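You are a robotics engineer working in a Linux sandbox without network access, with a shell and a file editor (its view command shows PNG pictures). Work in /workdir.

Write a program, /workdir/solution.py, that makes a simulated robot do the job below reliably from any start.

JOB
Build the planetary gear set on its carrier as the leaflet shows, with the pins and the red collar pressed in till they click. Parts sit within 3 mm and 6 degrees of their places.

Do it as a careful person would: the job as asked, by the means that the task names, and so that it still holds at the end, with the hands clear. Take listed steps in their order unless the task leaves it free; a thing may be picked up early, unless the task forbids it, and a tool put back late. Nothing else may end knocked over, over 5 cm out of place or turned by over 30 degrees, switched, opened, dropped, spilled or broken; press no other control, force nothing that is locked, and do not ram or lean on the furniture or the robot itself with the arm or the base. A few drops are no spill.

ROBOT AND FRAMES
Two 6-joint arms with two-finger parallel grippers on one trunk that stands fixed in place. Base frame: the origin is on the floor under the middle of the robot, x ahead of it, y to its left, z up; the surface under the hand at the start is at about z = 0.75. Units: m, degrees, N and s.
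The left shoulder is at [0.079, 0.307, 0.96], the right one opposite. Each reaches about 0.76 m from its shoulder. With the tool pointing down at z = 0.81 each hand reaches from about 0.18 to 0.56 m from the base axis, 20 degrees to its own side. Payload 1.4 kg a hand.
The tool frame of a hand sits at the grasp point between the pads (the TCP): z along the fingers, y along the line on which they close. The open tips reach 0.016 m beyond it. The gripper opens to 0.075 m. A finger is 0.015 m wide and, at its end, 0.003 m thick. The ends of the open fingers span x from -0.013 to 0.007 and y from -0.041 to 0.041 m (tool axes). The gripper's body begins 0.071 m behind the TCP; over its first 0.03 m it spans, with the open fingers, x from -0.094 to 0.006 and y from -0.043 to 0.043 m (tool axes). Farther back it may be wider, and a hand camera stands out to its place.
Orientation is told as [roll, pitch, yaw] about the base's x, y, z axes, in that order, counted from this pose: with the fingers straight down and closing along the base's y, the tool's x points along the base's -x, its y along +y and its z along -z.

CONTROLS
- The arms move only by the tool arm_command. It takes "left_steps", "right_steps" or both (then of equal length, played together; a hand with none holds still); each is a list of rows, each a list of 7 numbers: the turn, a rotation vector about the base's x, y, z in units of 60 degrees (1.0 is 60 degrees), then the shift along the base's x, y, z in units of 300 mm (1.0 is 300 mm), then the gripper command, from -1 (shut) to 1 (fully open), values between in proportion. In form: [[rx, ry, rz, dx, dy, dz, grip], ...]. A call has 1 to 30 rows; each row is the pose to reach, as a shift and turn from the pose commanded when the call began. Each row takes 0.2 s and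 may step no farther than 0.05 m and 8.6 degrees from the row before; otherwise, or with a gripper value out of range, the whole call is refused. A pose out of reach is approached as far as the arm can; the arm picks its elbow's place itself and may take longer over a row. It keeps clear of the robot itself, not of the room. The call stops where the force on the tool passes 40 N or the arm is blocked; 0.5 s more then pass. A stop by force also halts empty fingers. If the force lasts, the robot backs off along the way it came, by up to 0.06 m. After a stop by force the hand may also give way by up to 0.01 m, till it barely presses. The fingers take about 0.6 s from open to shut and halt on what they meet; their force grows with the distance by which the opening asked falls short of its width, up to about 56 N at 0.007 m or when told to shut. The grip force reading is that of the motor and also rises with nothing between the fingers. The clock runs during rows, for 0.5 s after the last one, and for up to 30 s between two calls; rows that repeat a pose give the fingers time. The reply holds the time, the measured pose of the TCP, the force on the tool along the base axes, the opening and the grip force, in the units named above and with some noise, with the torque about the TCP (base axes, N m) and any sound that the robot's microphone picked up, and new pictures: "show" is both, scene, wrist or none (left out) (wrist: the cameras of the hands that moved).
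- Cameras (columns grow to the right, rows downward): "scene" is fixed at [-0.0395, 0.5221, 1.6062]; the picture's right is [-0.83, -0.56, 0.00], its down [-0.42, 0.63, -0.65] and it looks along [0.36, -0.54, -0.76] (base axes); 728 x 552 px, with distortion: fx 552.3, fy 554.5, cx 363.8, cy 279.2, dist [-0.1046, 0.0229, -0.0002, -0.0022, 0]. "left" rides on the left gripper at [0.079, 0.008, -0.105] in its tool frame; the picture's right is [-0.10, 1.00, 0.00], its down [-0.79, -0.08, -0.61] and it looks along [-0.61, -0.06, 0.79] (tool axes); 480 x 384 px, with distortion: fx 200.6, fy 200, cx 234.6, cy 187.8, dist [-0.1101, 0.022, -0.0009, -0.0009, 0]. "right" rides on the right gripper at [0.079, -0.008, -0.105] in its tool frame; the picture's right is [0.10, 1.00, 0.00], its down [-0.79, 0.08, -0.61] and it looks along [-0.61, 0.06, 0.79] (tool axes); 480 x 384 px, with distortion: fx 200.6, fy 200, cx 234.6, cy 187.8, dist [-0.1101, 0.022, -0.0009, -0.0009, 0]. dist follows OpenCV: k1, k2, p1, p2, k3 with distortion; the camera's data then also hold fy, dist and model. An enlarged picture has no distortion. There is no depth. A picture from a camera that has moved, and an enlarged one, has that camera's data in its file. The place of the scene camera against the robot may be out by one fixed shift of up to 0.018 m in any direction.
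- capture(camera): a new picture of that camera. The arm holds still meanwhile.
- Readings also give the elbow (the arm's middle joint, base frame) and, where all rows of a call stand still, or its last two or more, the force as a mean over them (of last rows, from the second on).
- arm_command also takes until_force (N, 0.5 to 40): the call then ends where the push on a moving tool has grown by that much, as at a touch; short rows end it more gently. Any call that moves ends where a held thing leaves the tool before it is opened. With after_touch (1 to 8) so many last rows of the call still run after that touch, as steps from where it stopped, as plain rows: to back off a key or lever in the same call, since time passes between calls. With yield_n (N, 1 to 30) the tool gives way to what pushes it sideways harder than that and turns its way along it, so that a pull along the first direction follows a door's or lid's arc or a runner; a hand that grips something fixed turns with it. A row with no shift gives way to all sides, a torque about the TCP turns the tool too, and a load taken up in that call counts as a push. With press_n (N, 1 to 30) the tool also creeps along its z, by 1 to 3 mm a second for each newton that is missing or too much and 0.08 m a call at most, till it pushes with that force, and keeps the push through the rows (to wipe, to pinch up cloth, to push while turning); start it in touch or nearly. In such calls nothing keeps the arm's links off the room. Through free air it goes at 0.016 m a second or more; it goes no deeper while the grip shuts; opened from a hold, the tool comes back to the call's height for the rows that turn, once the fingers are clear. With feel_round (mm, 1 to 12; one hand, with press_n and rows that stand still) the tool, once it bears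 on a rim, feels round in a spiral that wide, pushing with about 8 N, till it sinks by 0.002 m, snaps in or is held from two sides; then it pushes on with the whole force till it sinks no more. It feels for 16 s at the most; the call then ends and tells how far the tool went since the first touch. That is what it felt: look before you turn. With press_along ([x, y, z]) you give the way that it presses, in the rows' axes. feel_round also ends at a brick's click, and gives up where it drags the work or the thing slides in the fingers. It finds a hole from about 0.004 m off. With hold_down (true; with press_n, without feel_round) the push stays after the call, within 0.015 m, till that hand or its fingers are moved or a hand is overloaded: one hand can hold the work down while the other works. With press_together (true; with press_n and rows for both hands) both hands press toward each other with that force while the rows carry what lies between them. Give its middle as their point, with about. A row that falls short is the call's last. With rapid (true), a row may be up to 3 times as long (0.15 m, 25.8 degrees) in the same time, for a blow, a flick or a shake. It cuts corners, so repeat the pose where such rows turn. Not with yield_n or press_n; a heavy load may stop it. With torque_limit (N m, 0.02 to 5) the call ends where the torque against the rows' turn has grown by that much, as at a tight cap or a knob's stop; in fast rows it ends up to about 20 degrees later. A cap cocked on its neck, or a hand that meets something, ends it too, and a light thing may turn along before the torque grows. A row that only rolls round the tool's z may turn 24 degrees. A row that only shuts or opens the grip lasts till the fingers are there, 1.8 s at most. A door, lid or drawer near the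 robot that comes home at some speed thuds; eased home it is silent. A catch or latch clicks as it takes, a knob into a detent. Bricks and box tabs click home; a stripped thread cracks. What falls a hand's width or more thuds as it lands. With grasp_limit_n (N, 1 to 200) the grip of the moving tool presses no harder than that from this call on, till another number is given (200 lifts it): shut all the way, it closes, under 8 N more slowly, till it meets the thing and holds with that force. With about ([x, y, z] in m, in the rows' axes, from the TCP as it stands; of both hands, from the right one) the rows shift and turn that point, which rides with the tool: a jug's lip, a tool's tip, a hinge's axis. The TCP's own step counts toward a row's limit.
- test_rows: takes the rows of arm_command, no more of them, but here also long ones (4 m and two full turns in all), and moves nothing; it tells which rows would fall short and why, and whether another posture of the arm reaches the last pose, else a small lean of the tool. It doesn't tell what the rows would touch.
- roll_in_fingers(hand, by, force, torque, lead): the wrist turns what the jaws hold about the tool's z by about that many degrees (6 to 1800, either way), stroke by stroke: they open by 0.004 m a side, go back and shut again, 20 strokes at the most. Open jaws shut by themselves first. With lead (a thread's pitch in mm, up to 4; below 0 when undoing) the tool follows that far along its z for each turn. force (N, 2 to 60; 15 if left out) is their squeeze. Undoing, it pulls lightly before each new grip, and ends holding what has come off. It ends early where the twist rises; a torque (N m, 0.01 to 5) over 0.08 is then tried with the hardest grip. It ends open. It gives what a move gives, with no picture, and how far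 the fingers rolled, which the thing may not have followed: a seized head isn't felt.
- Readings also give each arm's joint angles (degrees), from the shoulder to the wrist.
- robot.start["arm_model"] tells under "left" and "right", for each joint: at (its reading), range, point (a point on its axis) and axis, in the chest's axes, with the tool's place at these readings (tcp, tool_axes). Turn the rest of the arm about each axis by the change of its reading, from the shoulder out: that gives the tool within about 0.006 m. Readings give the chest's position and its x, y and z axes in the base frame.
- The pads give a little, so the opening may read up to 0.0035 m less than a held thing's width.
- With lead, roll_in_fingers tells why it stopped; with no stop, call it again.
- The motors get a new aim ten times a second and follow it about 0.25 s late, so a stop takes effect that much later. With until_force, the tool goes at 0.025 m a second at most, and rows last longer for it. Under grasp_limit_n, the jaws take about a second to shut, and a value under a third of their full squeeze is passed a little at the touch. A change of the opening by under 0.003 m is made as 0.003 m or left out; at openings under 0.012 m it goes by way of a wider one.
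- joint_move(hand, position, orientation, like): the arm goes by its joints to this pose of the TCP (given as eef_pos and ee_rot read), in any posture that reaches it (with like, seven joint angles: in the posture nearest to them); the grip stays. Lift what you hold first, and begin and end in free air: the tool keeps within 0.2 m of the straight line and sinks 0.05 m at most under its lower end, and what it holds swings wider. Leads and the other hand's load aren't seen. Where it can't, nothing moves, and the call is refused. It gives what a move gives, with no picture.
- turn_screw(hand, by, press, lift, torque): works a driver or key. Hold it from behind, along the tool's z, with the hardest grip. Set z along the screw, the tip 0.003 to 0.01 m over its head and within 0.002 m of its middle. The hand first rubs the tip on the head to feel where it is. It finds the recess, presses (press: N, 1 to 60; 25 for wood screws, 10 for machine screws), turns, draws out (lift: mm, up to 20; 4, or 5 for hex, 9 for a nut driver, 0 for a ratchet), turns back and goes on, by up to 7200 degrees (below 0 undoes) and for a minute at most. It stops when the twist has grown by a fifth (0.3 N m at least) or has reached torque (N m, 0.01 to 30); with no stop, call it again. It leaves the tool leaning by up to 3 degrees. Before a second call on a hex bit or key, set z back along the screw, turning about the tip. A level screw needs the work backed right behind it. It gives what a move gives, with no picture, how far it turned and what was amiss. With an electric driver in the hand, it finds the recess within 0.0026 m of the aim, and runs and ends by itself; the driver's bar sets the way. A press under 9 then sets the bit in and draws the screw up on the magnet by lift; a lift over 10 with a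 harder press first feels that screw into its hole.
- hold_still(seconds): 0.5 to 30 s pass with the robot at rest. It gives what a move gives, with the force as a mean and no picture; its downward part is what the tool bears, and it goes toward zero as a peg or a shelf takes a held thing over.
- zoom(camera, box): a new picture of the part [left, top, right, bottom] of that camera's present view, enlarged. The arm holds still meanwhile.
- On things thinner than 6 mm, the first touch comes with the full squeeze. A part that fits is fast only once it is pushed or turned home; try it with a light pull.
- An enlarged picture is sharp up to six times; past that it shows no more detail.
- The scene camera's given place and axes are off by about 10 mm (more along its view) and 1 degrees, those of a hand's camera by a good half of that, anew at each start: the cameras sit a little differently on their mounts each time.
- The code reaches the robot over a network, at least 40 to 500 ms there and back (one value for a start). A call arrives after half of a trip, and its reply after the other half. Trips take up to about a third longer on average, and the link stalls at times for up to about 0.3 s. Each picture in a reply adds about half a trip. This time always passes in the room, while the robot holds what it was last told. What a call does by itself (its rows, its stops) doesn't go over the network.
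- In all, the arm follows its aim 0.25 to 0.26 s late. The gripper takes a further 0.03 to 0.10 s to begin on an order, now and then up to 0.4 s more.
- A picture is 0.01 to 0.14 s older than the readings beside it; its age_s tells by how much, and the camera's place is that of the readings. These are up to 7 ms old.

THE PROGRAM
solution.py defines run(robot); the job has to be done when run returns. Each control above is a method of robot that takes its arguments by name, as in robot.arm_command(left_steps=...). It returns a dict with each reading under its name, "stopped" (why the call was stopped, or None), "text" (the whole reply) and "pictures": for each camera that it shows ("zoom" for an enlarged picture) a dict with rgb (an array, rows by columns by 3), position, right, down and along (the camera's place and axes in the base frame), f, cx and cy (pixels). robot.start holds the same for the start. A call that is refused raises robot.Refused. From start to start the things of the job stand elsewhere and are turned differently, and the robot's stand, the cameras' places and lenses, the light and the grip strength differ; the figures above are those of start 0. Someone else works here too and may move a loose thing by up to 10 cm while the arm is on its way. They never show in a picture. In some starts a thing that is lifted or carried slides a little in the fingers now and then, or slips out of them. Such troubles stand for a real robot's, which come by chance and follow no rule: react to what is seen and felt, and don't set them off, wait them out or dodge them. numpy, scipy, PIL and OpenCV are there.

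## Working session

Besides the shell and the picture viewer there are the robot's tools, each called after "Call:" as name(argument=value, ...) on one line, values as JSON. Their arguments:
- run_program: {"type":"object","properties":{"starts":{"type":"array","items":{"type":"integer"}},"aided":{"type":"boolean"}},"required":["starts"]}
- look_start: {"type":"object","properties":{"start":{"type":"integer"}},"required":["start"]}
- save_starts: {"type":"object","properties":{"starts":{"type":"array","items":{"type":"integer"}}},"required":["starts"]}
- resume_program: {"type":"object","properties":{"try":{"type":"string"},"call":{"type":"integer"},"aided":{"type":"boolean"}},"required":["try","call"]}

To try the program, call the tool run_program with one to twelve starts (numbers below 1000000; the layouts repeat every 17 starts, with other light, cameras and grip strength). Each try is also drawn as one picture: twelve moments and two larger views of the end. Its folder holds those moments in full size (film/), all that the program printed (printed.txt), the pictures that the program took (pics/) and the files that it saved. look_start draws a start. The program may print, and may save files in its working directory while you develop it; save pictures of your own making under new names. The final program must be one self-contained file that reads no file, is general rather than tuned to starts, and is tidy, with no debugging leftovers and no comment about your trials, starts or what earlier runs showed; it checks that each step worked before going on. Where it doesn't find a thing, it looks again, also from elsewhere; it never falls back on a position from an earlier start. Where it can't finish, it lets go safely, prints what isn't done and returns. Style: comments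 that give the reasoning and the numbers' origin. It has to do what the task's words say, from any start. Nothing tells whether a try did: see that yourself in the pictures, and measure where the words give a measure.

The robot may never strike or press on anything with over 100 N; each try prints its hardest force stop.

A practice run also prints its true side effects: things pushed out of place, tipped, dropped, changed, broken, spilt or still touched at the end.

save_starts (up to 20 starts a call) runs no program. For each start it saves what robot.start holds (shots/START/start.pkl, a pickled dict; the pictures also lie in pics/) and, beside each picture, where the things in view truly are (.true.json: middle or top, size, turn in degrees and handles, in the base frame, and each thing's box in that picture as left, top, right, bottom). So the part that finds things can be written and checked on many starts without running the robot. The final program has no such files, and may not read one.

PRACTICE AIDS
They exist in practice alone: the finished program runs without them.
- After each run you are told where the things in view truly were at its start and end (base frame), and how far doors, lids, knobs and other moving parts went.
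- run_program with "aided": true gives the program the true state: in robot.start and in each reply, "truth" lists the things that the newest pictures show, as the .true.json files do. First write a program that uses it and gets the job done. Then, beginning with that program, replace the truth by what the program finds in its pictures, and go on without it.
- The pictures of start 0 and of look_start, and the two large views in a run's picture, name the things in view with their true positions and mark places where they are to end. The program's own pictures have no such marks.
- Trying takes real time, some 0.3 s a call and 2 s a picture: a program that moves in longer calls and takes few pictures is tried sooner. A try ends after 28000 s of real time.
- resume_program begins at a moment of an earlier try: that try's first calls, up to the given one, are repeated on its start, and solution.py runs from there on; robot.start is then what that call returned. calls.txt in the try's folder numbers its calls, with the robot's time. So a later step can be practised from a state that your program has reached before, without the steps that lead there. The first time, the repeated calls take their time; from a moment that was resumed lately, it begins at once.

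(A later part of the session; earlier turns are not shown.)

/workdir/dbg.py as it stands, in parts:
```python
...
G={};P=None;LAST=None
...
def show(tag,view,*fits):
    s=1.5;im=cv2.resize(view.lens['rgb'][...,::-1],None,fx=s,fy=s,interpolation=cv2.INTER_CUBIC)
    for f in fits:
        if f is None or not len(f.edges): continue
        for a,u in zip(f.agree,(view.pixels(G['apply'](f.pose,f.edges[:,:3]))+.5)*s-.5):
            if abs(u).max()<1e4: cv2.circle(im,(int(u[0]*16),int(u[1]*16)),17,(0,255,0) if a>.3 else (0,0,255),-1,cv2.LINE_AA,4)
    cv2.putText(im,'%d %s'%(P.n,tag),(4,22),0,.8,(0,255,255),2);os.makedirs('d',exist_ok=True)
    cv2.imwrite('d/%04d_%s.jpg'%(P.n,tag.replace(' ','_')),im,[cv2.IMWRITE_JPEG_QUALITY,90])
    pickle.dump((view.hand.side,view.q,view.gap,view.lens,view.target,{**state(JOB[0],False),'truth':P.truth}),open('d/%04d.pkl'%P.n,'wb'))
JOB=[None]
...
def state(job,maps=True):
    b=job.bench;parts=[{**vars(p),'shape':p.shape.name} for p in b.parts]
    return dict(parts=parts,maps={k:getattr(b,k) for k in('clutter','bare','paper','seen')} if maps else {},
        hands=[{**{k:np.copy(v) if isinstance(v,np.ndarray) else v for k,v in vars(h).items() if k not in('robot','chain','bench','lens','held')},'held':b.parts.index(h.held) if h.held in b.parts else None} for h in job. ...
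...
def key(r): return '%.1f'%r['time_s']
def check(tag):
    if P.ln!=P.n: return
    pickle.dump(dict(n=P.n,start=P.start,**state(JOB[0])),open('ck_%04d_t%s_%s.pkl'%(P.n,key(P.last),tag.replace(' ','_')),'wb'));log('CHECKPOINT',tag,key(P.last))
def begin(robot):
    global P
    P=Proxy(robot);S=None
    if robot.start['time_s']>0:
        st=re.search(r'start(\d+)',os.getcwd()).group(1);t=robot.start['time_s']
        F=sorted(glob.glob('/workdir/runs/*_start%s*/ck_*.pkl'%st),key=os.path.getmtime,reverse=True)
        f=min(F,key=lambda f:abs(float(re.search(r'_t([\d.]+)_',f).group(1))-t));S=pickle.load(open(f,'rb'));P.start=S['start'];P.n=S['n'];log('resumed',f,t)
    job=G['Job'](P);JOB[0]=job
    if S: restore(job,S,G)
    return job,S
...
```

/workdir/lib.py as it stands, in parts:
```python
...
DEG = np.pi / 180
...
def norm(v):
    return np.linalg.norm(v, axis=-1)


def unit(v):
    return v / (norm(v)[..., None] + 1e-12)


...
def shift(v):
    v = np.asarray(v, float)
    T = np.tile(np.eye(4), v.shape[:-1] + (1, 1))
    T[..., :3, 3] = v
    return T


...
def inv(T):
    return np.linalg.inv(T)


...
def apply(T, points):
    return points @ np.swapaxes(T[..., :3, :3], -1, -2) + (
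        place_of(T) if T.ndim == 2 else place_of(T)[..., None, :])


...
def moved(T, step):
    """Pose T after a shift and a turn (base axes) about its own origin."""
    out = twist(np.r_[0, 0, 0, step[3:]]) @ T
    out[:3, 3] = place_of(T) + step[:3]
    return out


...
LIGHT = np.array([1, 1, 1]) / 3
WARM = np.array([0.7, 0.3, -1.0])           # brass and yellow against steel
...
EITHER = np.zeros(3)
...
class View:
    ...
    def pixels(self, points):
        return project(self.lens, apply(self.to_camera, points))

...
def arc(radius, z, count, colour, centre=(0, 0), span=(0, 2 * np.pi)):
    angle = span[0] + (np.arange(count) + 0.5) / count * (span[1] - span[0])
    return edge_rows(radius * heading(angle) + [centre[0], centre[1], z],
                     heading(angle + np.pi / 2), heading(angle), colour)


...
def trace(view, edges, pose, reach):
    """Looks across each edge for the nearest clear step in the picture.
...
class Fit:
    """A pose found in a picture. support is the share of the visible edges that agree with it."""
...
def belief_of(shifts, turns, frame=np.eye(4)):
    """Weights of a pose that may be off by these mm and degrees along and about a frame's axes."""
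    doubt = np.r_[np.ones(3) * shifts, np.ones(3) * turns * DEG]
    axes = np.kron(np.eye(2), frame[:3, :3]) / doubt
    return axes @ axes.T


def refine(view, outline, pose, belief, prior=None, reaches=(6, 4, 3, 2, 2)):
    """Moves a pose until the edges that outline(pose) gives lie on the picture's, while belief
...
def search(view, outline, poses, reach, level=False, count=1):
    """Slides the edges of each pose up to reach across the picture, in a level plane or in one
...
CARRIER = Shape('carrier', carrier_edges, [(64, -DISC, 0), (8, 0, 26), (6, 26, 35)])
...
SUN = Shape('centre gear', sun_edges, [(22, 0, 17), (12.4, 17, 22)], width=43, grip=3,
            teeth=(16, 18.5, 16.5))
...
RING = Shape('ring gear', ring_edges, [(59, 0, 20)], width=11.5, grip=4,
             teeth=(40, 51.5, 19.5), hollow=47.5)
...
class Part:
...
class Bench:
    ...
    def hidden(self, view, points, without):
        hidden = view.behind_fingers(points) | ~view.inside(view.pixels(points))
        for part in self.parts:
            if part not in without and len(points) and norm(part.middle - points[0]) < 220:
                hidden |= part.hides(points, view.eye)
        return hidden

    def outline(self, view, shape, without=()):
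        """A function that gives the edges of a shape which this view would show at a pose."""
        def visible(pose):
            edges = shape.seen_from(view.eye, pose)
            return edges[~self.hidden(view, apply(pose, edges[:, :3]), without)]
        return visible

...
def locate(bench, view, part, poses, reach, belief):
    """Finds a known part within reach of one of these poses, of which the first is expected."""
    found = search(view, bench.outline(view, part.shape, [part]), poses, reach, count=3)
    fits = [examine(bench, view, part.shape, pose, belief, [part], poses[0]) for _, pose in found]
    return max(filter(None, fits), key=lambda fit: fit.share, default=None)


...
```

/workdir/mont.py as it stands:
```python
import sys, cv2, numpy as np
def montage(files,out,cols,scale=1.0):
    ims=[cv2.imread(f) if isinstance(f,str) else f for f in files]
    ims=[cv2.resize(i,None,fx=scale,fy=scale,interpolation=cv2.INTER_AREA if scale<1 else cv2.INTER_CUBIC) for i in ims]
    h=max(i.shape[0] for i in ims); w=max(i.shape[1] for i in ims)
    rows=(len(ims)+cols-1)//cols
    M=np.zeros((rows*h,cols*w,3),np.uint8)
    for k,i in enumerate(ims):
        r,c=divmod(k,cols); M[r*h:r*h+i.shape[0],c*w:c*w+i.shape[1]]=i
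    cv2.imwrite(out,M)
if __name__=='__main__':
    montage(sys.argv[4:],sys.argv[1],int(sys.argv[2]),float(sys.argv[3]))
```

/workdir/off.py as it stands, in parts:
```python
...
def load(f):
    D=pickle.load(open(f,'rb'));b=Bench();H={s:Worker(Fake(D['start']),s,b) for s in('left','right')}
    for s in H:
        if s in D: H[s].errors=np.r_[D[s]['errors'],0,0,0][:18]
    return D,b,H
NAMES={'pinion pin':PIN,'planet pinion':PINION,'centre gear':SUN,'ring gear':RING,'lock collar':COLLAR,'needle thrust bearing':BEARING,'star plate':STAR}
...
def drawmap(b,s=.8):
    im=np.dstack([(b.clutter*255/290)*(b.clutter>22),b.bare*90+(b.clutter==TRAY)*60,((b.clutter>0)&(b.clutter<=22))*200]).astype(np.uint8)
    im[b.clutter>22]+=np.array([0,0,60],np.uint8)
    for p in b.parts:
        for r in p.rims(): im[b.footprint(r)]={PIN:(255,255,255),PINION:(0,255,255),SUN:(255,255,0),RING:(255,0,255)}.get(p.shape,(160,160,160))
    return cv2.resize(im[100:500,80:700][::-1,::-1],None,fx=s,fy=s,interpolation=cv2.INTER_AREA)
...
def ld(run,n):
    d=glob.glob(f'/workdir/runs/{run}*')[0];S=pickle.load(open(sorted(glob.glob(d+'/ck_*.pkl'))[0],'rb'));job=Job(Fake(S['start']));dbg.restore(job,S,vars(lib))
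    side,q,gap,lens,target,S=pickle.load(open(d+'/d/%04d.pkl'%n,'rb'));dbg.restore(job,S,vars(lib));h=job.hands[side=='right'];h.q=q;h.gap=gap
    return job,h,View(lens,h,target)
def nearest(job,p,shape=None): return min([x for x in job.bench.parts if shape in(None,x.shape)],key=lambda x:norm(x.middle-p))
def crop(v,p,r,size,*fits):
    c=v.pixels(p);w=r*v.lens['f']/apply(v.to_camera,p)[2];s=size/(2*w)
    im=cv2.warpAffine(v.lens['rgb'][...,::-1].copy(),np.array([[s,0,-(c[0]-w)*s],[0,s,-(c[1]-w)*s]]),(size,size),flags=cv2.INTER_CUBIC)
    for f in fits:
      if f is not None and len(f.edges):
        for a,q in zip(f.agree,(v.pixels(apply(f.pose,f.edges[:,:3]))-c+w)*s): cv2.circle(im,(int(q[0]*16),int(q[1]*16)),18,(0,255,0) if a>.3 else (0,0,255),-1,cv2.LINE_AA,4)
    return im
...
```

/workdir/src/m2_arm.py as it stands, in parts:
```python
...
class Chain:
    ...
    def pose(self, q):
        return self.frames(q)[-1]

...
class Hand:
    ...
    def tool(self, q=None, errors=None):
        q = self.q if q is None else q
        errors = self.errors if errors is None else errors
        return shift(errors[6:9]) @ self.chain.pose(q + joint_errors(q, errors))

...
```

```bash
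cd /workdir && ./lg 025 124 999 'CHECK|options|^ +[~^F]|carrier [01]' | cut -c1-130 | awk '!/sink/ || ($1>=160 && $1<=170) || ($1>=185&&$1<=215)'; rm -f v/a.png; ls runs/025*/d/*.jpg | cut -d/ -f4 | tr '\n' ' '
```

```text
 134 reached 5.90 entry 35.00 floor 6.50
 135 held None None 31.10 needle thrust bearing [560.0 70.0 790.0] yaw -92.0 tilt 1
 135 miss [-0.7 -0.1 6.4] [0.1 0.2 0.1] needle thrust bearing [560.0 70.0 790.0] yaw -92.0 tilt 1
 138 SEATED 0.92 [-0.0 -0.3 -0.2 -0.5 -0.6 -0.3] needle thrust bearing [560.0 70.0 784.0] yaw -92.0 tilt 0
 141 spot centre gear 0.67 [-0.5 -0.2 0.7 -0.6 -0.4 -0.8] [407.4 -210.2 761.4] centre gear [411.0 -209.0 761.0] yaw -42.0 tilt 0
 141 PICK left centre gear [401.8 -203.2 770.6 -53.8 35.0 -0.6]
 144 spot centre gear 0.86 [2.4 2.8 1.4 -0.2 -0.6 0.1] [406.9 -210.3 762.1] centre gear [411.0 -209.0 761.0] yaw -42.0 tilt 0
 150 spot centre gear 0.82 [-0.2 0.9 0.1 0.0 -0.7 0.0] [409.2 -207.5 763.5] centre gear [411.0 -209.0 761.0] yaw -42.0 tilt 0
 156 gripped 42.30 [2.3 -0.1 1.9 -0.2 -0.1 0.2]
 157 held 0.83 [2.0 2.1 0.4 -0.3 0.6 -4.7] 42.30 centre gear [414.0 -208.0 761.0] yaw -43.0 tilt 0
 158 lifted 42.30 [-0.2 0.5 -1.7] [6.6 1.0 21.1]
 158 INSERT [0.0 -0.0 4.0] [550.7 73.0 807.0 -28.8 35.4 0.7]
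 160 held 0.80 [-0.2 -0.4 -0.0 -0.5 -0.3 3.1] 42.30 centre gear [555.0 67.0 832.0] yaw -18.0 tilt 3
 161    sink 49.00 [-7.7 1.3 -12.4 0.9 1.4 0.5] [0.6 -1.2 -1.4] 42.30
 162    sink 46.00 [-1.9 0.7 -3.3 0.3 0.5 -0.0] [-1.8 0.4 -1.5] 42.30
 163    sink 43.00 [-0.8 0.5 0.3 0.3 0.3 0.1] [-1.5 0.7 -1.1] 42.30
 164 held 0.76 [-0.0 0.1 -0.0 0.1 0.2 0.1] 42.30 centre gear [563.0 68.0 839.0] yaw -21.0 tilt 1
 165    sink 40.00 [0.8 0.2 2.5 0.3 0.5 0.1] [-0.1 -0.6 -0.6] 42.30
 166    sink 38.00 [1.4 -0.2 2.1 0.2 0.3 0.1] [0.2 -0.1 -0.2] 42.30
 167    sink 36.00 [1.1 -0.0 -0.1 0.3 0.4 0.1] [0.3 0.0 -0.6] 42.30
 168 held 0.83 [-0.2 0.0 -0.1 0.0 0.3 -1.0] 42.30 centre gear [564.0 68.0 832.0] yaw -21.0 tilt 1
 169    sink 34.00 [0.5 1.7 -1.4 0.5 0.4 -0.3] [0.4 0.1 -1.3] 42.30
 170    sink 32.00 [-0.0 1.2 -2.0 -0.0 0.2 0.0] [-0.1 0.0 0.3] 42.30
 174 reached 29.21 entry 31.00 floor -2.00
 175 held 0.80 [0.1 0.1 0.1 0.0 -0.3 1.5] 42.30 centre gear [563.0 69.0 826.0] yaw -20.0 tilt 1
 175 miss [-1.6 1.4 30.1] [0.1 -0.1 1.7] centre gear [563.0 69.0 826.0] yaw -20.0 tilt 1
 176 STOPPED  3 (left hand): it sank and bears again, or is held from two sides
 176 FEEL [[-0.0029, 0.0012, -0.0106]]
 177 held 0.73 [0.1 0.0 -0.1 0.5 0.4 0.3] 42.30 centre gear [560.0 70.0 815.0] yaw -19.0 tilt 1
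 177 miss [-4.4 2.7 19.5] [0.7 -0.6 2.5] centre gear [560.0 70.0 815.0] yaw -19.0 tilt 1
 180 SEATED 0.75 [-0.1 0.2 -0.2 -0.6 -0.7 2.4] centre gear [561.0 70.0 797.0] yaw -19.0 tilt 0
 183 spot ring gear 0.40 [1.0 0.9 -0.2 0.1 -0.6 0.2] [552.8 -201.2 759.8] ring gear [555.0 -201.0 760.0] yaw -145.0 tilt 0
 183 PICK right ring gear [548.9 -254.2 769.9 4.4 35.8 0.2]
 186 spot ring gear 0.80 [0.7 -0.4 -1.5 -0.4 1.0 0.2] [553.7 -200.4 759.6] ring gear [555.0 -201.0 760.0] yaw -145.0 tilt 0
 187    sink 36.00 [0.5 -1.9 0.8 0.0 -0.4 -0.4] [-0.2 0.3 0.2] 27.60
 188    sink 27 [1.9 -0.8 3.6 0.0 -0.5 -0.3] [-0.7 -0.7 0.6] 27.60
 189    sink 20 [0.0 0.2 0.8 -0.1 -0.3 -0.2] [0.4 0.2 0.2] 27.60
 190    sink 15 [0.1 0.5 0.4 -0.1 -0.4 -0.1] [-0.1 0.5 0.4] 27.60
 191    sink 12 [-0.6 0.5 -0.1 -0.1 -0.3 -0.1] [0.1 -0.1 0.5] 27.60
 192 spot ring gear 0.78 [-0.0 -0.1 -0.3 0.0 0.1 0.3] [554.5 -200.7 758.2] ring gear [555.0 -201.0 760.0] yaw -145.0 tilt 0
 193    sink 9 [-0.6 0.6 -0.6 -0.1 -0.2 -0.4] [0.5 -0.4 0.1] 27.60
 194    sink 6 [-0.9 0.9 -1.3 -0.1 -0.1 -0.1] [-0.3 0.8 0.4] 27.60
 195    sink 4 [-0.9 0.6 -1.0 -0.2 -0.0 -0.2] [-1.1 -0.8 0.3] 27.60
 196    sink 2 [-0.4 0.8 0.4 -0.2 -0.1 0.0] [-0.1 -0.8 0.5] 27.60
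 197    sink 0 [-0.3 0.9 -0.0 -0.2 -0.1 0.0] [-0.8 -0.3 1.1] 27.60
 198 gripped 10.90 [0.3 0.6 -0.0 -0.2 -0.1 -0.3]
 199 held 0.73 [-4.2 0.8 0.6 0.0 -0.1 4.5] 10.90 ring gear [550.0 -201.0 760.0] yaw -140.0 tilt 0
 200 lifted 10.90 [-0.2 0.2 -5.3] [8.1 53.9 18.5]
 200 INSERT [0.0 -0.0 0.0] [560.6 17.0 801.9 7.8 35.0 -0.2]
 202 held 0.73 [0.0 -0.2 -0.1 -0.2 -0.0 -0.3] 10.90 ring gear [560.0 -9.0 808.0] yaw -142.0 tilt 13
 203    sink 38.00 [-1.3 -76.2 -15.1 -12.6 4.1 -4.5] [-0.8 -9.6 1.7] 10.90
 204    sink 35.00 [-2.5 -73.8 -14.8 -10.6 2.7 -4.6] [-2.5 -14.9 -0.1] 10.90
 205 STOPPED  15 (right hand): the arm was blocked
 205    sink 32.00 [-9.8 -79.3 -15.1 -10.8 2.8 -2.2] [-0.1 -0.3 -1.6] 10.90
 206 held 0.71 [0.4 0.5 0.4 0.7 -0.1 -0.5] 10.90 ring gear [551.0 -10.0 802.0] yaw -139.0 tilt 10
 207    sink 29.00 [-6.4 -72.8 -6.1 -11.6 5.4 -2.9] [-5.4 -13.7 2.4] 10.90
 208    sink 27.00 [-7.1 -71.0 -6.8 -9.8 4.0 -3.1] [-3.7 -15.8 3.5] 10.90
 209    sink 25.00 [-2.7 -69.9 -9.9 -6.9 1.7 -1.9] [-4.9 -16.9 1.2] 11.20
 210 held 0.76 [-1.8 -0.4 -0.1 0.1 -1.1 2.6] 11.20 ring gear [556.0 -10.0 800.0] yaw -137.0 tilt 8
 211    sink 23.00 [-5.4 -67.6 -7.0 -6.9 1.7 1.0] [-4.9 -16.7 0.3] 10.90
 212 STOPPED  14 (right hand): the arm was blocked
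 212    sink 21.00 [-2.4 -75.2 -6.7 -8.9 1.3 0.2] [3.2 1.9 -2.3] 10.90
 212 reached 14.26 entry 20.00 floor -2.00
 213 held 0.67 [1.7 0.7 1.2 1.0 1.5 -2.9] 10.90 ring gear [560.0 -10.0 800.0] yaw -140.0 tilt 8
 213 miss [0.7 -80.7 7.3] [-7.8 2.9 -2.9] ring gear [560.0 -10.0 800.0] yaw -140.0 tilt 8
 214 STOPPED  3 (right hand): it sank and bears again, or is held from two sides
 214 FEEL [[0.0022, -0.0008, -0.007]]
 215 held 0.76 [0.1 0.1 0.0 0.1 -0.2 0.1] 10.90 ring gear [562.0 -10.0 796.0] yaw -139.0 tilt 4
 215 miss [3.5 -80.1 3.7] [-4.2 -0.2 -2.1] ring gear [562.0 -10.0 796.0] yaw -139.0 tilt 4
 218 SEATED None None centre gear [560.0 71.0 797.0] yaw -10.0 tilt 0
 222 spot collar 1.00 [-2.4 -1.8 0.8 0.1 0.1 0.0] [482.7 -66.6 755.8] lock collar [485.0 -68.0 756.0] yaw 123.0 tilt 0
 222 PICK left collar [476.4 -64.9 769.4 -40.9 29.6 0.0]
 225 spot collar 0.98 [2.6 1.1 0.7 -1.4 -1.3 2.2] [480.3 -68.4 756.5] lock collar [485.0 -68.0 756.0] yaw 123.0 tilt 0
 231 spot collar 0.91 [-0.7 0.1 -0.3 0.1 0.4 -0.1] [482.8 -67.1 757.3] lock collar [485.0 -68.0 756.0] yaw 123.0 tilt 0
 237 gripped 34.70 [0.6 0.5 -1.2 -0.1 -0.3 0.2]
 238 held 0.90 [1.3 1.5 0.5 0.7 0.9 -0.1] 34.70 lock collar [486.0 -66.0 756.0] yaw 124.0 tilt 0
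 239 lifted 34.70 [-0.9 0.3 -0.4] [4.1 1.1 17.5]
 239 INSERT [0.0 -0.0 26.0] [551.7 71.9 825.0 -22.1 31.4 0.2]
 241 held 0.84 [0.1 -0.0 -0.1 0.1 -0.0 -0.0] 34.70 lock collar [556.0 67.0 832.0] yaw 140.0 tilt 1
 245 held 0.63 [0.1 -0.1 -0.2 0.2 -0.3 0.0] 34.70 lock collar [561.0 70.0 837.0] yaw 141.0 tilt 0
 249 held 0.89 [0.0 -0.1 0.1 -0.1 0.4 -0.0] 34.70 lock collar [561.0 70.0 827.0] yaw 141.0 tilt 0
 255 reached 7.71 entry 9.00
 256 held 0.93 [-0.1 -0.0 -0.0 0.2 0.0 -0.0] 34.70 lock collar [562.0 70.0 822.0] yaw 141.0 tilt 0
 256 miss [-0.5 0.4 8.3] [0.1 0.2 0.3] lock collar [562.0 70.0 822.0] yaw 141.0 tilt 0
 257 TEXT heard: snap
 257 push 8 [-1.9 1.2 -1.2 0.2 0.6 0.2] [1.4 -0.1 9.6] True
 258 eased [-1.0 0.7 -0.1 0.2 0.4 0.1] [-0.6 -0.9 3.1]
 259 held 0.93 [0.1 -0.1 0.0 -0.1 -0.5 -0.0] 34.70 lock collar [560.0 70.0 814.0] yaw 141.0 tilt 0
 259 miss [-1.6 0.7 0.6] [0.1 -0.1 0.2] lock collar [560.0 70.0 814.0] yaw 141.0 tilt 0
 262 SEATED 0.65 [-0.1 -0.1 0.2 -1.1 -2.0 0.2] lock collar [560.0 70.0 814.0] yaw 141.0 tilt 0
0094_spot.jpg 0096_spot.jpg 0102_spot.jpg 0109_grip.jpg 0112_sight.jpg 0116_sight.jpg 0120_sight.jpg 0135_sight.jpg 0138_seat.jpg 0138_sight.jpg 0141_spot.jpg 0144_spot.jpg 0150_spot.jpg 0157_grip.jpg 0160_sight.jpg 0164_sight.jpg 0168_sight.jpg 0175_sight.jpg 0177_sight.jpg 0180_seat.jpg 0180_sight.jpg 0183_spot.jpg 0186_spot.jpg 0192_spot.jpg 0199_grip.jpg 0202_sight.jpg 0206_sight.jpg 0210_sight.jpg 0213_sight.jpg 0215_sight.jpg 0218_seat.jpg 0218_sight.jpg 0222_spot.jpg 0225_spot.jpg 0231_spot.jpg 0238_grip.jpg 0241_sight.jpg 0245_sight.jpg 0249_sight.jpg 0256_sight.jpg 0259_sight.jpg 0262_seat.jpg 0262_sight.jpg 
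```

```bash
cd /workdir && cat > o12.py <<'E'
from off import *
import os,sys
TN={v:k for k,v in NAMES.items()}
def tview(run,n):
    job,h,v=ld(run,n);S=pickle.load(open(glob.glob(f'runs/{run}*')[0]+'/d/%04d.pkl'%n,'rb'))[5];c=job.carrier
    fc=refine(v,job.bench.outline(v,CARRIER,[c]),c.pose,belief_of([2,2,1],[.3,.3,1]),reaches=(9,6,4,3,2,2))
    ct=np.r_[np.round(c.pose[:2,3]/10)*10,782]
    return job,h,v,S['truth'],fc.pose@shift(-ct),fc
def tpos(tr,p,W):
    t=min([t for t in tr if t['name']==TN[p.shape]],key=lambda t:norm(np.array(t['centre'])*1000-p.middle));return apply(W,np.array(t['centre'])*1000)
if __name__=='__main__':
  for run,ns in (('025',(112,116,120,135)),('024',(113,117,121,130,132)),('025',(160,164,168,175,177)),('025',(202,206,210,213,215)),('025',(241,245,249,256,259))):
    out=[];ref=[]
    for n in ns:
        job,h,v,tr,W,fc=tview(run,n);p=h.held;t=tpos(tr,p,W)
        f=refine(v,job.bench.outline(v,p.shape,[p]),v.tool@h.in_hand,belief_of(20,5))
        e=apply(v.to_camera,Part(p.shape,f.pose).middle)-apply(v.to_camera,t);r=unit(apply(v.to_camera,t))
        out.append([e@r,norm(t-v.eye),*(e-(e@r)*r)[:2],f.support])
    print(p.shape.name,np.array(out)[:,0],np.mean(out,0))
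E
python3 o12.py; python3 - <<'E'
import json,glob
seen=set()
for f in glob.glob('/workdir/shots/*/**/*.true.json',recursive=True):
    for t in json.load(open(f))['things']:
        if t['name'] not in seen and t.get('tilt',0) in(0,90): seen.add(t['name']);print(t['name'],t.get('size'),t.get('yaw'))
E
```

```text
needle thrust bearing [0.033, 0.033, 0.004] -90.0
centre gear [0.044, 0.044, 0.022] 109.0
planet pinion [0.033, 0.033, 0.02] -86.0
ring gear [0.118, 0.118, 0.02] -6.0
star plate [0.092, 0.092, 0.005] -45.0
pinion pin [0.012, 0.012, 0.036] -161.0
lock collar [0.036, 0.036, 0.012] 117.0
planet carrier [0.127, 0.127, 0.062] -90.0
bore plug [0.024, 0.024, 0.02] -90.0
leaflet [0.42, 0.193, 0.265] -89.0
retaining bar [0.188, 0.026, 0.005] -90.0Traceback (most recent call last):
  File "/workdir/o12.py", line 15, in <module>
    job,h,v,tr,W,fc=tview(run,n);p=h.held;t=tpos(tr,p,W)
                    ~~~~~^^^^^^^
  File "/workdir/o12.py", line 5, in tview
    job,h,v=ld(run,n);S=pickle.load(open(glob.glob(f'runs/{run}*')[0]+'/d/%04d.pkl'%n,'rb'))[5];c=job.carrier
            ~~^^^^^^^
  File "/workdir/off.py", line 66, in ld
    d=glob.glob(f'/workdir/runs/{run}*')[0];S=pickle.load(open(sorted(glob.glob(d+'/ck_*.pkl'))[0],'rb'));job=Job(Fake(S['start']));dbg.restore(job,S,vars(lib))
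                                                               ~~~~~~~~~~~~~~~~~~~~~~~~~~~~~~~~^^^
IndexError: list index out of range
```

```bash
cd /workdir && python3 - <<'E'
s=open('dbg.py').read()
s=s.replace("    job=G['Job'](P);JOB[0]=job\n","    job=G['Job'](P);JOB[0]=job;pickle.dump(P.start,open('start.pkl','wb'))\n")
s=s.replace("def check(tag):\n    if P.ln!=P.n: return\n","def check(tag):\n    if P.ln!=P.n or tag!='survey': return\n")
s=s.replace("    cv2.putText(im,'%d %s'","    if not os.path.exists('maps.pkl') and JOB[0].carrier: pickle.dump(state(JOB[0]),open('maps.pkl','wb'))\n    cv2.putText(im,'%d %s'")
open('dbg.py','w').write(s)
s=open('off.py').read()
s=s.replace("""d=glob.glob(f'/workdir/runs/{run}*')[0];S=pickle.load(open(sorted(glob.glob(d+'/ck_*.pkl'))[0],'rb'));job""","""d=glob.glob(f'/workdir/runs/{run}*')[0];S=pickle.load(open((sorted(glob.glob(d+'/ck_*.pkl'))+glob.glob('/workdir/runs/017_'+d.split('_')[-1]+'/ck_*'))[0],'rb'));job""")
open('off.py','w').write(s)
E
python3 o12.py
```

```text
bearing [9.88 2.94 1.1  0.66] [  3.64 133.29  -0.71   0.12   0.75]
bearing [-1.69 -1.41 -1.94 -1.66 -0.84] [ -1.51 134.05   0.2    0.42   0.96]
centre gear [-2.61 -4.16 -2.99 -3.04 -3.23] [ -3.21 136.8   -0.17  -0.5    0.78]
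ring gear [2.07 1.52 3.87 1.47 1.49] [  2.08 144.09   1.76   0.35   0.72]
collar [-1.76 -0.9  -1.4  -2.58 -0.65] [ -1.46 133.99  -0.36  -0.28   0.85]
```

```bash
cd /workdir && cat > fd.py <<'E'
from o12 import *
def item(run,n,shape,anchor=True):
    if anchor:
        job,h,v,tr,W,fc=tview(run,n);p=h.held if h.held and h.held.shape is shape else nearest(job,v.target,shape);t=tpos(tr,p,W)
    else:
        job,h,v=ld(run,n);p=h.held if h.held and h.held.shape is shape else nearest(job,v.target,shape);t=None
    f=locate(job.bench,v,p,[v.tool@h.in_hand if p is h.held else p.pose],8,belief_of(3,3))
    return dict(v=v,job=job,p=p,T=f.pose if f else p.pose,t=t)
def fitd(make,p0,items,its=3,sig=.4):
    p=np.array(p0,float);k=len(p)
    for it in range(its):
        C=[]
        for I in items:
            v=I['v'];eye=apply(inv(I['T']),v.eye);E=make(p,eye);m=~I['job'].bench.hidden(v,apply(I['T'],E[:,:3]),[I['p']])
            found,nrm,w=trace(v,E[m],I['T'],3);C.append((m,found,nrm,w,eye))
        def res(x):
            out=[(x[:k]-p0)/sig]
            for i,(I,(m,found,nrm,w,eye)) in enumerate(zip(items,C)):
                T=moved(I['T'],x[k+6*i:k+6*i+6]*[1,1,1,DEG,DEG,DEG]);E=make(x[:k],eye)[m]
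                out+=[((I['v'].pixels(apply(T,E[:,:3]))-found)*nrm).sum(1)*np.sqrt(w),x[k+6*i:k+6*i+6]/[9,9,9,3,3,1]]
                if I['t'] is not None: out.append((Part(I['p'].shape,T).middle-I['t'])/.5)
            return np.concatenate(out)
        r=least_squares(res,np.r_[p,np.zeros(6*len(items))],loss='soft_l1',max_nfev=15);p=r.x[:k]
        for i,I in enumerate(items): I['T']=moved(I['T'],r.x[k+6*i:k+6*i+6]*[1,1,1,DEG,DEG,DEG])
    ims=[]
    for I in items:
        v=I['v'];E=make(p,apply(inv(I['T']),v.eye));E=E[~I['job'].bench.hidden(v,apply(I['T'],E[:,:3]),[I['p']])];found,nrm,w=trace(v,E,I['T'],3)
        a=w*(abs(((v.pixels(apply(I['T'],E[:,:3]))-found)*nrm).sum(1))<1.2);ims.append(crop(v,Part(I['p'].shape,I['T']).middle,I['p'].shape.radius*1.25,330,Fit(v,I['T'],E,a)))
    return p,np.sqrt(np.diag(np.linalg.inv(r.jac.T@r.jac)))[:k],ims
E
rm -f v/a.png; python3 - <<'E'
from fd import *
I=[item('025',n,SUN) for n in (160,164,168,175,177)]+[item('025',n,SUN,False) for n in (141,144,150)]
mk=lambda p,eye:np.vstack([arc(p[0],p[1],48,LIGHT),arc(p[2],22,32,WARM),arc(p[3],p[4],32,-LIGHT),arc(p[5],22,32,EITHER)])
p,s,ims=fitd(mk,[16.75,16.9,9.7,8.1,22,11.6],I);print(p,s)
I=[item('025',n,RING) for n in (202,206,210,215)]+[item('025',n,RING,False) for n in (183,186,192,199)]
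mk=lambda p,eye:np.vstack([arc(p[0],20,100,EITHER),arc(p[1],p[2],100,-LIGHT)])
p,s,im2=fitd(mk,[59,53.4,20],I);print(p,s)
montage(ims[2:6]+im2[:1]+im2[4:7],'v/a.png',4)
E
```

```text
[17.24 16.49  9.93  8.13 21.96 12.3 ] [0.06 0.04 0.04 0.04 0.04 0.05]
[58.51 52.83 20.2 ] [0.15 0.14 0.03]
```

View /workdir/v/a.png

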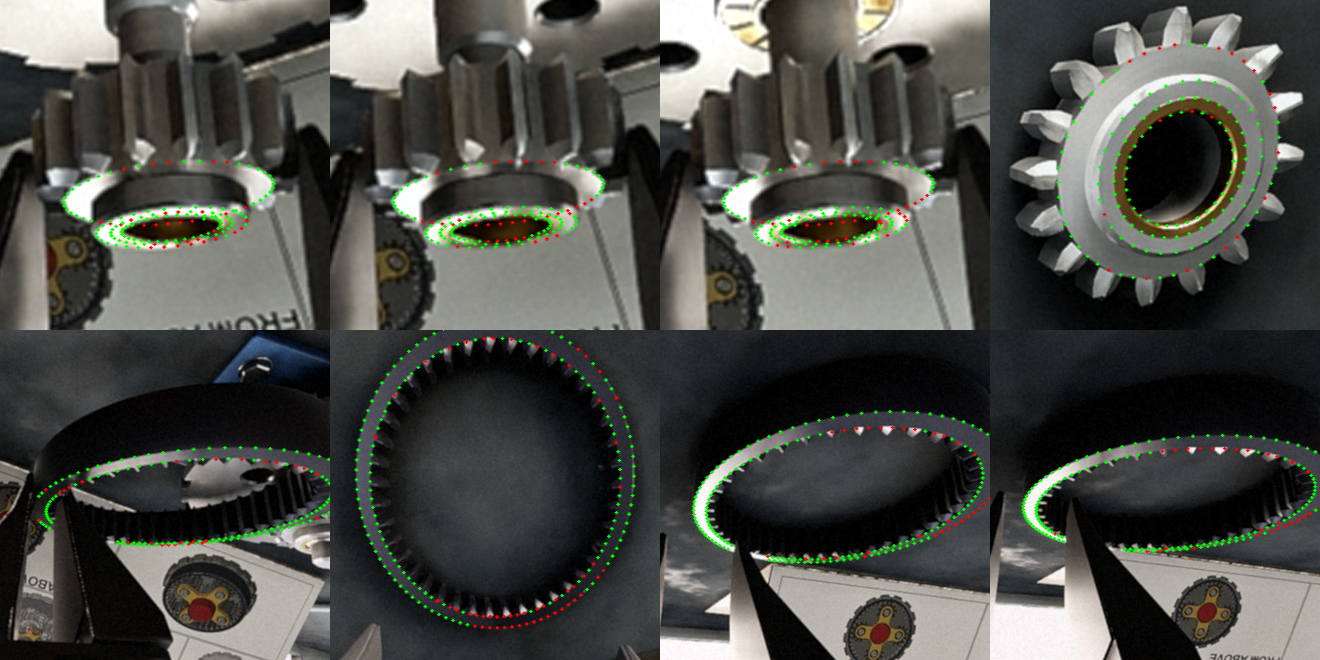

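```bash
cd /workdir && python3 - <<'E'
import pickle,numpy as np
np.set_printoptions(precision=2,suppress=True,linewidth=170,sign=' ',floatmode='fixed')
R=[];f=open('runs/024_start5/rec.pkl','rb')
try:
    while 1:R.append(pickle.load(f))
except EOFError:pass
prev=None
for n,side,h,aim,q,want,F,lead in R:
    if prev is not None and 113<n<130: print(n,'%4.1f'%h,'dA',np.degrees(aim-prev[0])[:5],'dq',np.degrees(q-prev[1])[:5],'q-A',np.degrees(q-aim)[:5])
    prev=aim,q
E
```

```text
114 53.0 dA [ 11.66   9.57 -33.22  11.95 -19.01] dq [ 11.65  10.20 -32.61  11.37 -18.68] q-A [-0.15  0.27  0.45 -0.14  0.13]
115 50.0 dA [ 0.04 -0.12 -0.13 -0.12 -0.12] dq [ 0.03 -0.03 -0.62  0.34 -0.08] q-A [-0.16  0.36 -0.05  0.32  0.17]
116 47.0 dA [ 0.04  0.17  0.17 -0.34  0.02] dq [ 0.02  0.05 -0.08  0.04  0.01] q-A [-0.18  0.23 -0.29  0.69  0.16]
118 44.0 dA [ 0.01  0.15  0.61 -0.87 -0.08] dq [ 0.01 -0.03  0.19 -0.58 -0.04] q-A [-0.18  0.06 -0.71  0.99  0.20]
119 42.0 dA [ 0.01  0.01  1.06 -1.06  0.01] dq [ 0.04  0.03  1.25 -1.27  0.07] q-A [-0.15  0.08 -0.52  0.78  0.27]
120 40.0 dA [ 0.01  0.04  0.45 -0.49  0.00] dq [ 0.00  0.02 -0.05 -0.18 -0.06] q-A [-0.16  0.06 -1.02  1.09  0.21]
122 38.0 dA [-0.03 -0.13  1.16 -1.00 -0.11] dq [ 0.00 -0.02  1.27 -1.16 -0.05] q-A [-0.13  0.17 -0.90  0.93  0.26]
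123 36.0 dA [-0.00 -0.00  0.38 -0.38 -0.00] dq [ 0.00  0.02  0.11 -0.22  0.02] q-A [-0.13  0.19 -1.18  1.09  0.29]
124 33.5 dA [-0.00  0.01  0.70 -0.71 -0.00] dq [ 0.02  0.07  1.26 -0.92  0.07] q-A [-0.11  0.25 -0.62  0.88  0.36]
125 31.1 dA [-0.00  0.35 -0.53  0.19 -0.00] dq [ 0.00  0.00 -0.05 -0.05  0.01] q-A [-0.10 -0.09 -0.13  0.64  0.37]
126 28.6 dA [-0.00  0.36 -0.15 -0.21 -0.00] dq [ 0.00  0.28 -0.30 -0.42 -0.31] q-A [-0.10 -0.18 -0.28  0.43  0.06]
127 26.1 dA [-0.06 -0.06  0.93 -0.88 -0.03] dq [ 0.00 -0.01  1.01 -0.90  0.02] q-A [-0.04 -0.13 -0.20  0.40  0.11]
128 23.7 dA [-0.06  0.11  0.32 -0.44 -0.03] dq [ 0.00 -0.00  0.07 -0.08 -0.06] q-A [ 0.03 -0.25 -0.44  0.76  0.07]
129 21.2 dA [-0.07  0.22  0.45 -0.67 -0.03] dq [ 0.00 -0.02  0.13 -0.11 -0.03] q-A [ 0.10 -0.49 -0.76  1.32  0.07]
```

```bash
cd /workdir && python3 - <<'E'
import re,glob,numpy as np,collections
D=collections.defaultdict(list)
for f in glob.glob('runs/02[1-5]*/log.txt'):
    mode=None
    for l in open(f):
        if 'PICK' in l: mode='pick'
        if 'SET DOWN' in l: mode='set'
        if 'INSERT' in l: mode='ins';k=0
        m=re.search(r'sink (\S+) \[(.*?)\]',l)
        if m:
            e=np.array(m.group(2).split(),float)
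            if abs(e[1])>30: continue
            if mode=='ins': k+=1;key=('ins',k) if k<9 else None
            else: key=(mode,-float(m.group(1)))
            if key: D[key].append(e)
for k in sorted(D):
    e=np.array(D[k]);print(k,len(e),'lat rms %.1f max %.1f  z mean %.1f sd %.1f'%(np.sqrt((e[:,:2]**2).sum(1).mean()),np.hypot(*e[:,:2].T).max(),e[:,2].mean(),e[:,2].std()))
E
```

```text
('ins', 1) 12 lat rms 3.8 max 7.8  z mean -4.1 sd 3.6
('ins', 2) 12 lat rms 1.6 max 2.6  z mean -1.1 sd 1.3
('ins', 3) 12 lat rms 1.3 max 2.5  z mean 0.2 sd 1.9
('ins', 4) 12 lat rms 1.7 max 4.9  z mean -0.1 sd 2.9
('ins', 5) 12 lat rms 1.2 max 2.2  z mean -0.4 sd 1.3
('ins', 6) 12 lat rms 1.1 max 2.1  z mean 0.1 sd 1.5
('ins', 7) 12 lat rms 1.3 max 2.2  z mean -0.0 sd 1.3
('ins', 8) 12 lat rms 1.3 max 2.4  z mean -0.1 sd 1.3
('pick', -36.0) 27 lat rms 5.7 max 25.2  z mean -4.6 sd 6.9
('pick', -27.0) 27 lat rms 2.9 max 9.9  z mean 0.8 sd 3.1
('pick', -20.0) 27 lat rms 1.5 max 4.1  z mean 1.3 sd 2.0
('pick', -15.0) 27 lat rms 1.4 max 3.0  z mean 1.0 sd 1.7
('pick', -12.0) 27 lat rms 1.1 max 2.1  z mean -0.1 sd 1.0
('pick', -9.0) 27 lat rms 1.6 max 4.0  z mean -0.7 sd 1.7
('pick', -6.0) 27 lat rms 1.0 max 1.8  z mean 0.1 sd 1.0
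('pick', -4.0) 27 lat rms 1.0 max 1.8  z mean 0.1 sd 1.2
('pick', -2.0) 27 lat rms 0.9 max 2.2  z mean 0.1 sd 1.0
('pick', -0.0) 27 lat rms 1.1 max 2.3  z mean 0.3 sd 1.0
('set', -16.0) 14 lat rms 1.5 max 2.5  z mean -0.1 sd 3.3
('set', -11.0) 14 lat rms 2.0 max 5.3  z mean 1.4 sd 3.4
('set', -7.0) 14 lat rms 2.7 max 8.9  z mean 0.8 sd 2.1
('set', -4.0) 14 lat rms 2.9 max 10.2  z mean -0.2 sd 1.1
('set', -2.0) 14 lat rms 2.0 max 6.7  z mean -0.2 sd 0.8
('set', -0.0) 14 lat rms 2.1 max 6.5  z mean 1.0 sd 1.4
('set', 2.0) 13 lat rms 2.1 max 6.4  z mean 2.3 sd 1.1
('set', 4.0) 12 lat rms 1.3 max 2.8  z mean 3.8 sd 1.0
('set', 6.0) 6 lat rms 1.5 max 2.2  z mean 4.8 sd 0.9
('set', 8.0) 2 lat rms 1.0 max 1.4  z mean 6.3 sd 1.2
```

```bash
cd /workdir && python3 - <<'E'
import pickle,numpy as np,glob,re
np.set_printoptions(precision=1,suppress=True,linewidth=170,sign=' ',floatmode='fixed')
for r in ('023','024','025'):
  R=[];f=open(glob.glob(f'runs/{r}*/rec.pkl')[0],'rb')
  try:
    while 1:R.append(pickle.load(f))
  except EOFError:pass
  for n,side,h,aim,q,want,F,lead in R:
    if h in(12,4): print(r,n,side,h,lead*[1,1,1,57,57,57])
for f in glob.glob('runs/02[1-5]*/log.txt'):
    L=open(f).read().split('\n')
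    for i,l in enumerate(L):
        m=re.search(r'sink (36.00|4|7) \[(.*?)\]',l)
        if m and np.hypot(*np.array(m.group(2).split(),float)[:2])>8: print(f[5:8],l)
E
./lg 021 146 160 | cut -c1-120
```

```text
023 451 left 12 [ 3.2 -3.3  1.5  2.9  0.2 -0.1]
023 455 left 4 [ 3.3 -3.0  1.5  2.9  0.2 -0.1]
023 467 left 4 [ 3.4 -1.8  1.9 -3.1 -0.6 -0.3]
023 484 left 12 [ 3.0 -4.1  1.5  1.1  2.9 -0.3]
023 488 left 4 [ 1.4 -3.0 -2.0  1.1  2.9 -0.3]
023 527 left 12 [ 3.1 -1.9  0.7  2.4  1.8 -0.2]
023 531 left 4 [ 1.9 -2.7  0.9  2.4  1.8 -0.2]
024 102 left 12 [-0.8  1.2 -2.1  0.0  0.0  0.0]
024 106 left 4 [ 0.6  1.3 -3.1  0.0  0.0  0.0]
025 101 left 12 [-0.3  1.9 -2.2  0.0  0.0  0.0]
025 105 left 4 [ 0.7  1.8 -2.2  0.0  0.0  0.0]
025 149 left 12 [ 1.5  2.2 -1.5 -0.3 -0.3  0.1]
025 153 left 4 [ 3.0  0.1  2.0 -0.3 -0.3  0.1]
025 191 right 12 [-1.6  1.3 -3.6  0.0  0.0  0.0]
025 195 right 4 [-0.3 -0.0 -2.2  0.0  0.0  0.0]
025 230 left 12 [-0.7  4.9 -2.2  0.2  0.2  0.7]
025 234 left 4 [-1.0  3.0 -1.9  0.2  0.2  0.7]
025 250 left 12.0 [-0.1  2.3 -0.6 -0.1  0.3  0.5]
025 254 left 4.0 [ 0.8  1.7  1.2 -0.1  0.3  0.5]
022  429    sink 7 [2.4 -8.6 7.9 -1.7 -0.8 -0.3] [-1.2 -0.2 8.3] 10.50
022  430    sink 4 [3.0 -9.7 0.9 -1.9 -0.8 -0.2] [-1.0 -1.8 6.8] 10.50
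023  447    sink 36.00 [-13.6 21.2 -33.0 -0.2 3.1 0.8] [0.7 1.1 -1.0] 27.60
 146 lifted 10.60 [-0.1 -0.1 -0.8] [-9.9 -0.8 7.2]
 146 SET DOWN [333.7 -259.1 767.4 -0.0 -33.6 -0.0]
 149 held 0.91 [-1.0 0.7 -0.7 -0.0 -3.8 -0.6] 10.60 pinion pin [320.0 -260.0 775.0] yaw 88.0 tilt 88
 150    sink 16 [0.3 0.4 -3.3 -0.1 -0.8 0.2] [-0.8 0.5 0.5] 10.60
 151    sink 11 [0.2 0.6 -0.9 -0.1 -0.3 0.1] [-1.2 -1.0 -0.9] 10.60
 152    sink 7 [-0.7 0.2 0.5 -0.1 0.1 0.1] [0.3 0.7 0.7] 10.60
 153    sink 4 [-0.8 -0.2 0.7 -0.1 0.2 0.1] [-1.5 0.6 -0.5] 10.60
 154    sink 2 [-0.3 -0.3 -0.1 -0.1 0.3 0.1] [-1.5 0.5 0.9] 10.60
 155    sink 0 [-0.3 -0.3 -0.2 -0.1 0.2 0.1] [-1.4 0.5 -0.3] 10.60
 156    sink -2 [-0.1 -0.3 0.3 -0.1 0.2 0.1] [0.1 -0.4 -0.3] 10.60
 157    sink -4 [-0.2 -0.2 1.5 -0.1 0.2 0.0] [-0.7 0.1 1.6] 10.60
 158    sink -6 [-0.1 -0.1 3.4 -0.1 0.5 0.0] [-0.7 0.4 1.5] 10.60
 159    sink -8 [-0.2 -0.1 5.1 -0.1 0.6 0.0] [-1.1 -0.3 2.5] 10.60
 159 touched -2.90
```

```bash
cd /workdir && ./lg 022 422 436 | cut -c1-120; rm -f v/a.png; python3 - <<'E'
from off import *
n=[int(f[-8:-4]) for f in sorted(glob.glob('runs/022_start5/d/04[23]*.pkl'))];print(n)
job,h,v=ld('022',n[1]);m=drawmap(job.bench,1.5)
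montage([cv2.resize(v.lens['rgb'][...,::-1],(750,600)),m[:,100:850]],'v/a.png',2)
E
```

```text
 422 gripped 10.50 [-0.6 -0.3 -1.3 0.0 0.4 0.3]
 423 held 0.98 [-1.0 0.8 -0.1 0.0 -0.0 0.2] 10.50 pinion pin [471.0 367.0 756.0] yaw 133.0 tilt 90
 424 lifted 10.50 [-2.5 -1.0 -2.2] [8.5 1.0 7.2]
 424 SET DOWN [501.0 168.8 764.8 90.0 12.3 0.0]
 426 held None None 10.50 pinion pin [503.0 175.0 767.0] yaw -169.0 tilt 139
 427    sink 16 [0.7 -1.0 10.8 -0.5 0.7 -0.2] [0.9 -0.4 6.1] 10.50
 428    sink 11 [1.1 -2.7 13.0 -0.4 -0.1 -0.1] [0.3 0.4 8.8] 10.50
 429    sink 7 [2.4 -8.6 7.9 -1.7 -0.8 -0.3] [-1.2 -0.2 8.3] 10.50
 430    sink 4 [3.0 -9.7 0.9 -1.9 -0.8 -0.2] [-1.0 -1.8 6.8] 10.50
 431    sink 2 [4.0 -5.4 0.4 -0.5 -1.1 -0.4] [-1.8 -1.0 6.3] 10.50
 432    sink 0 [3.3 -5.6 2.3 -0.6 -1.0 -0.5] [-1.7 -2.6 7.8] 10.50
 433    sink -2 [3.3 -5.5 4.2 -0.6 -1.1 -0.4] [-0.6 -3.9 10.0] 10.50
 433 touched 2.16
 435 CHECKPOINT pin 919.7
 435 options []
 435 options [12.5 59.3]
[423, 426, 437]
```

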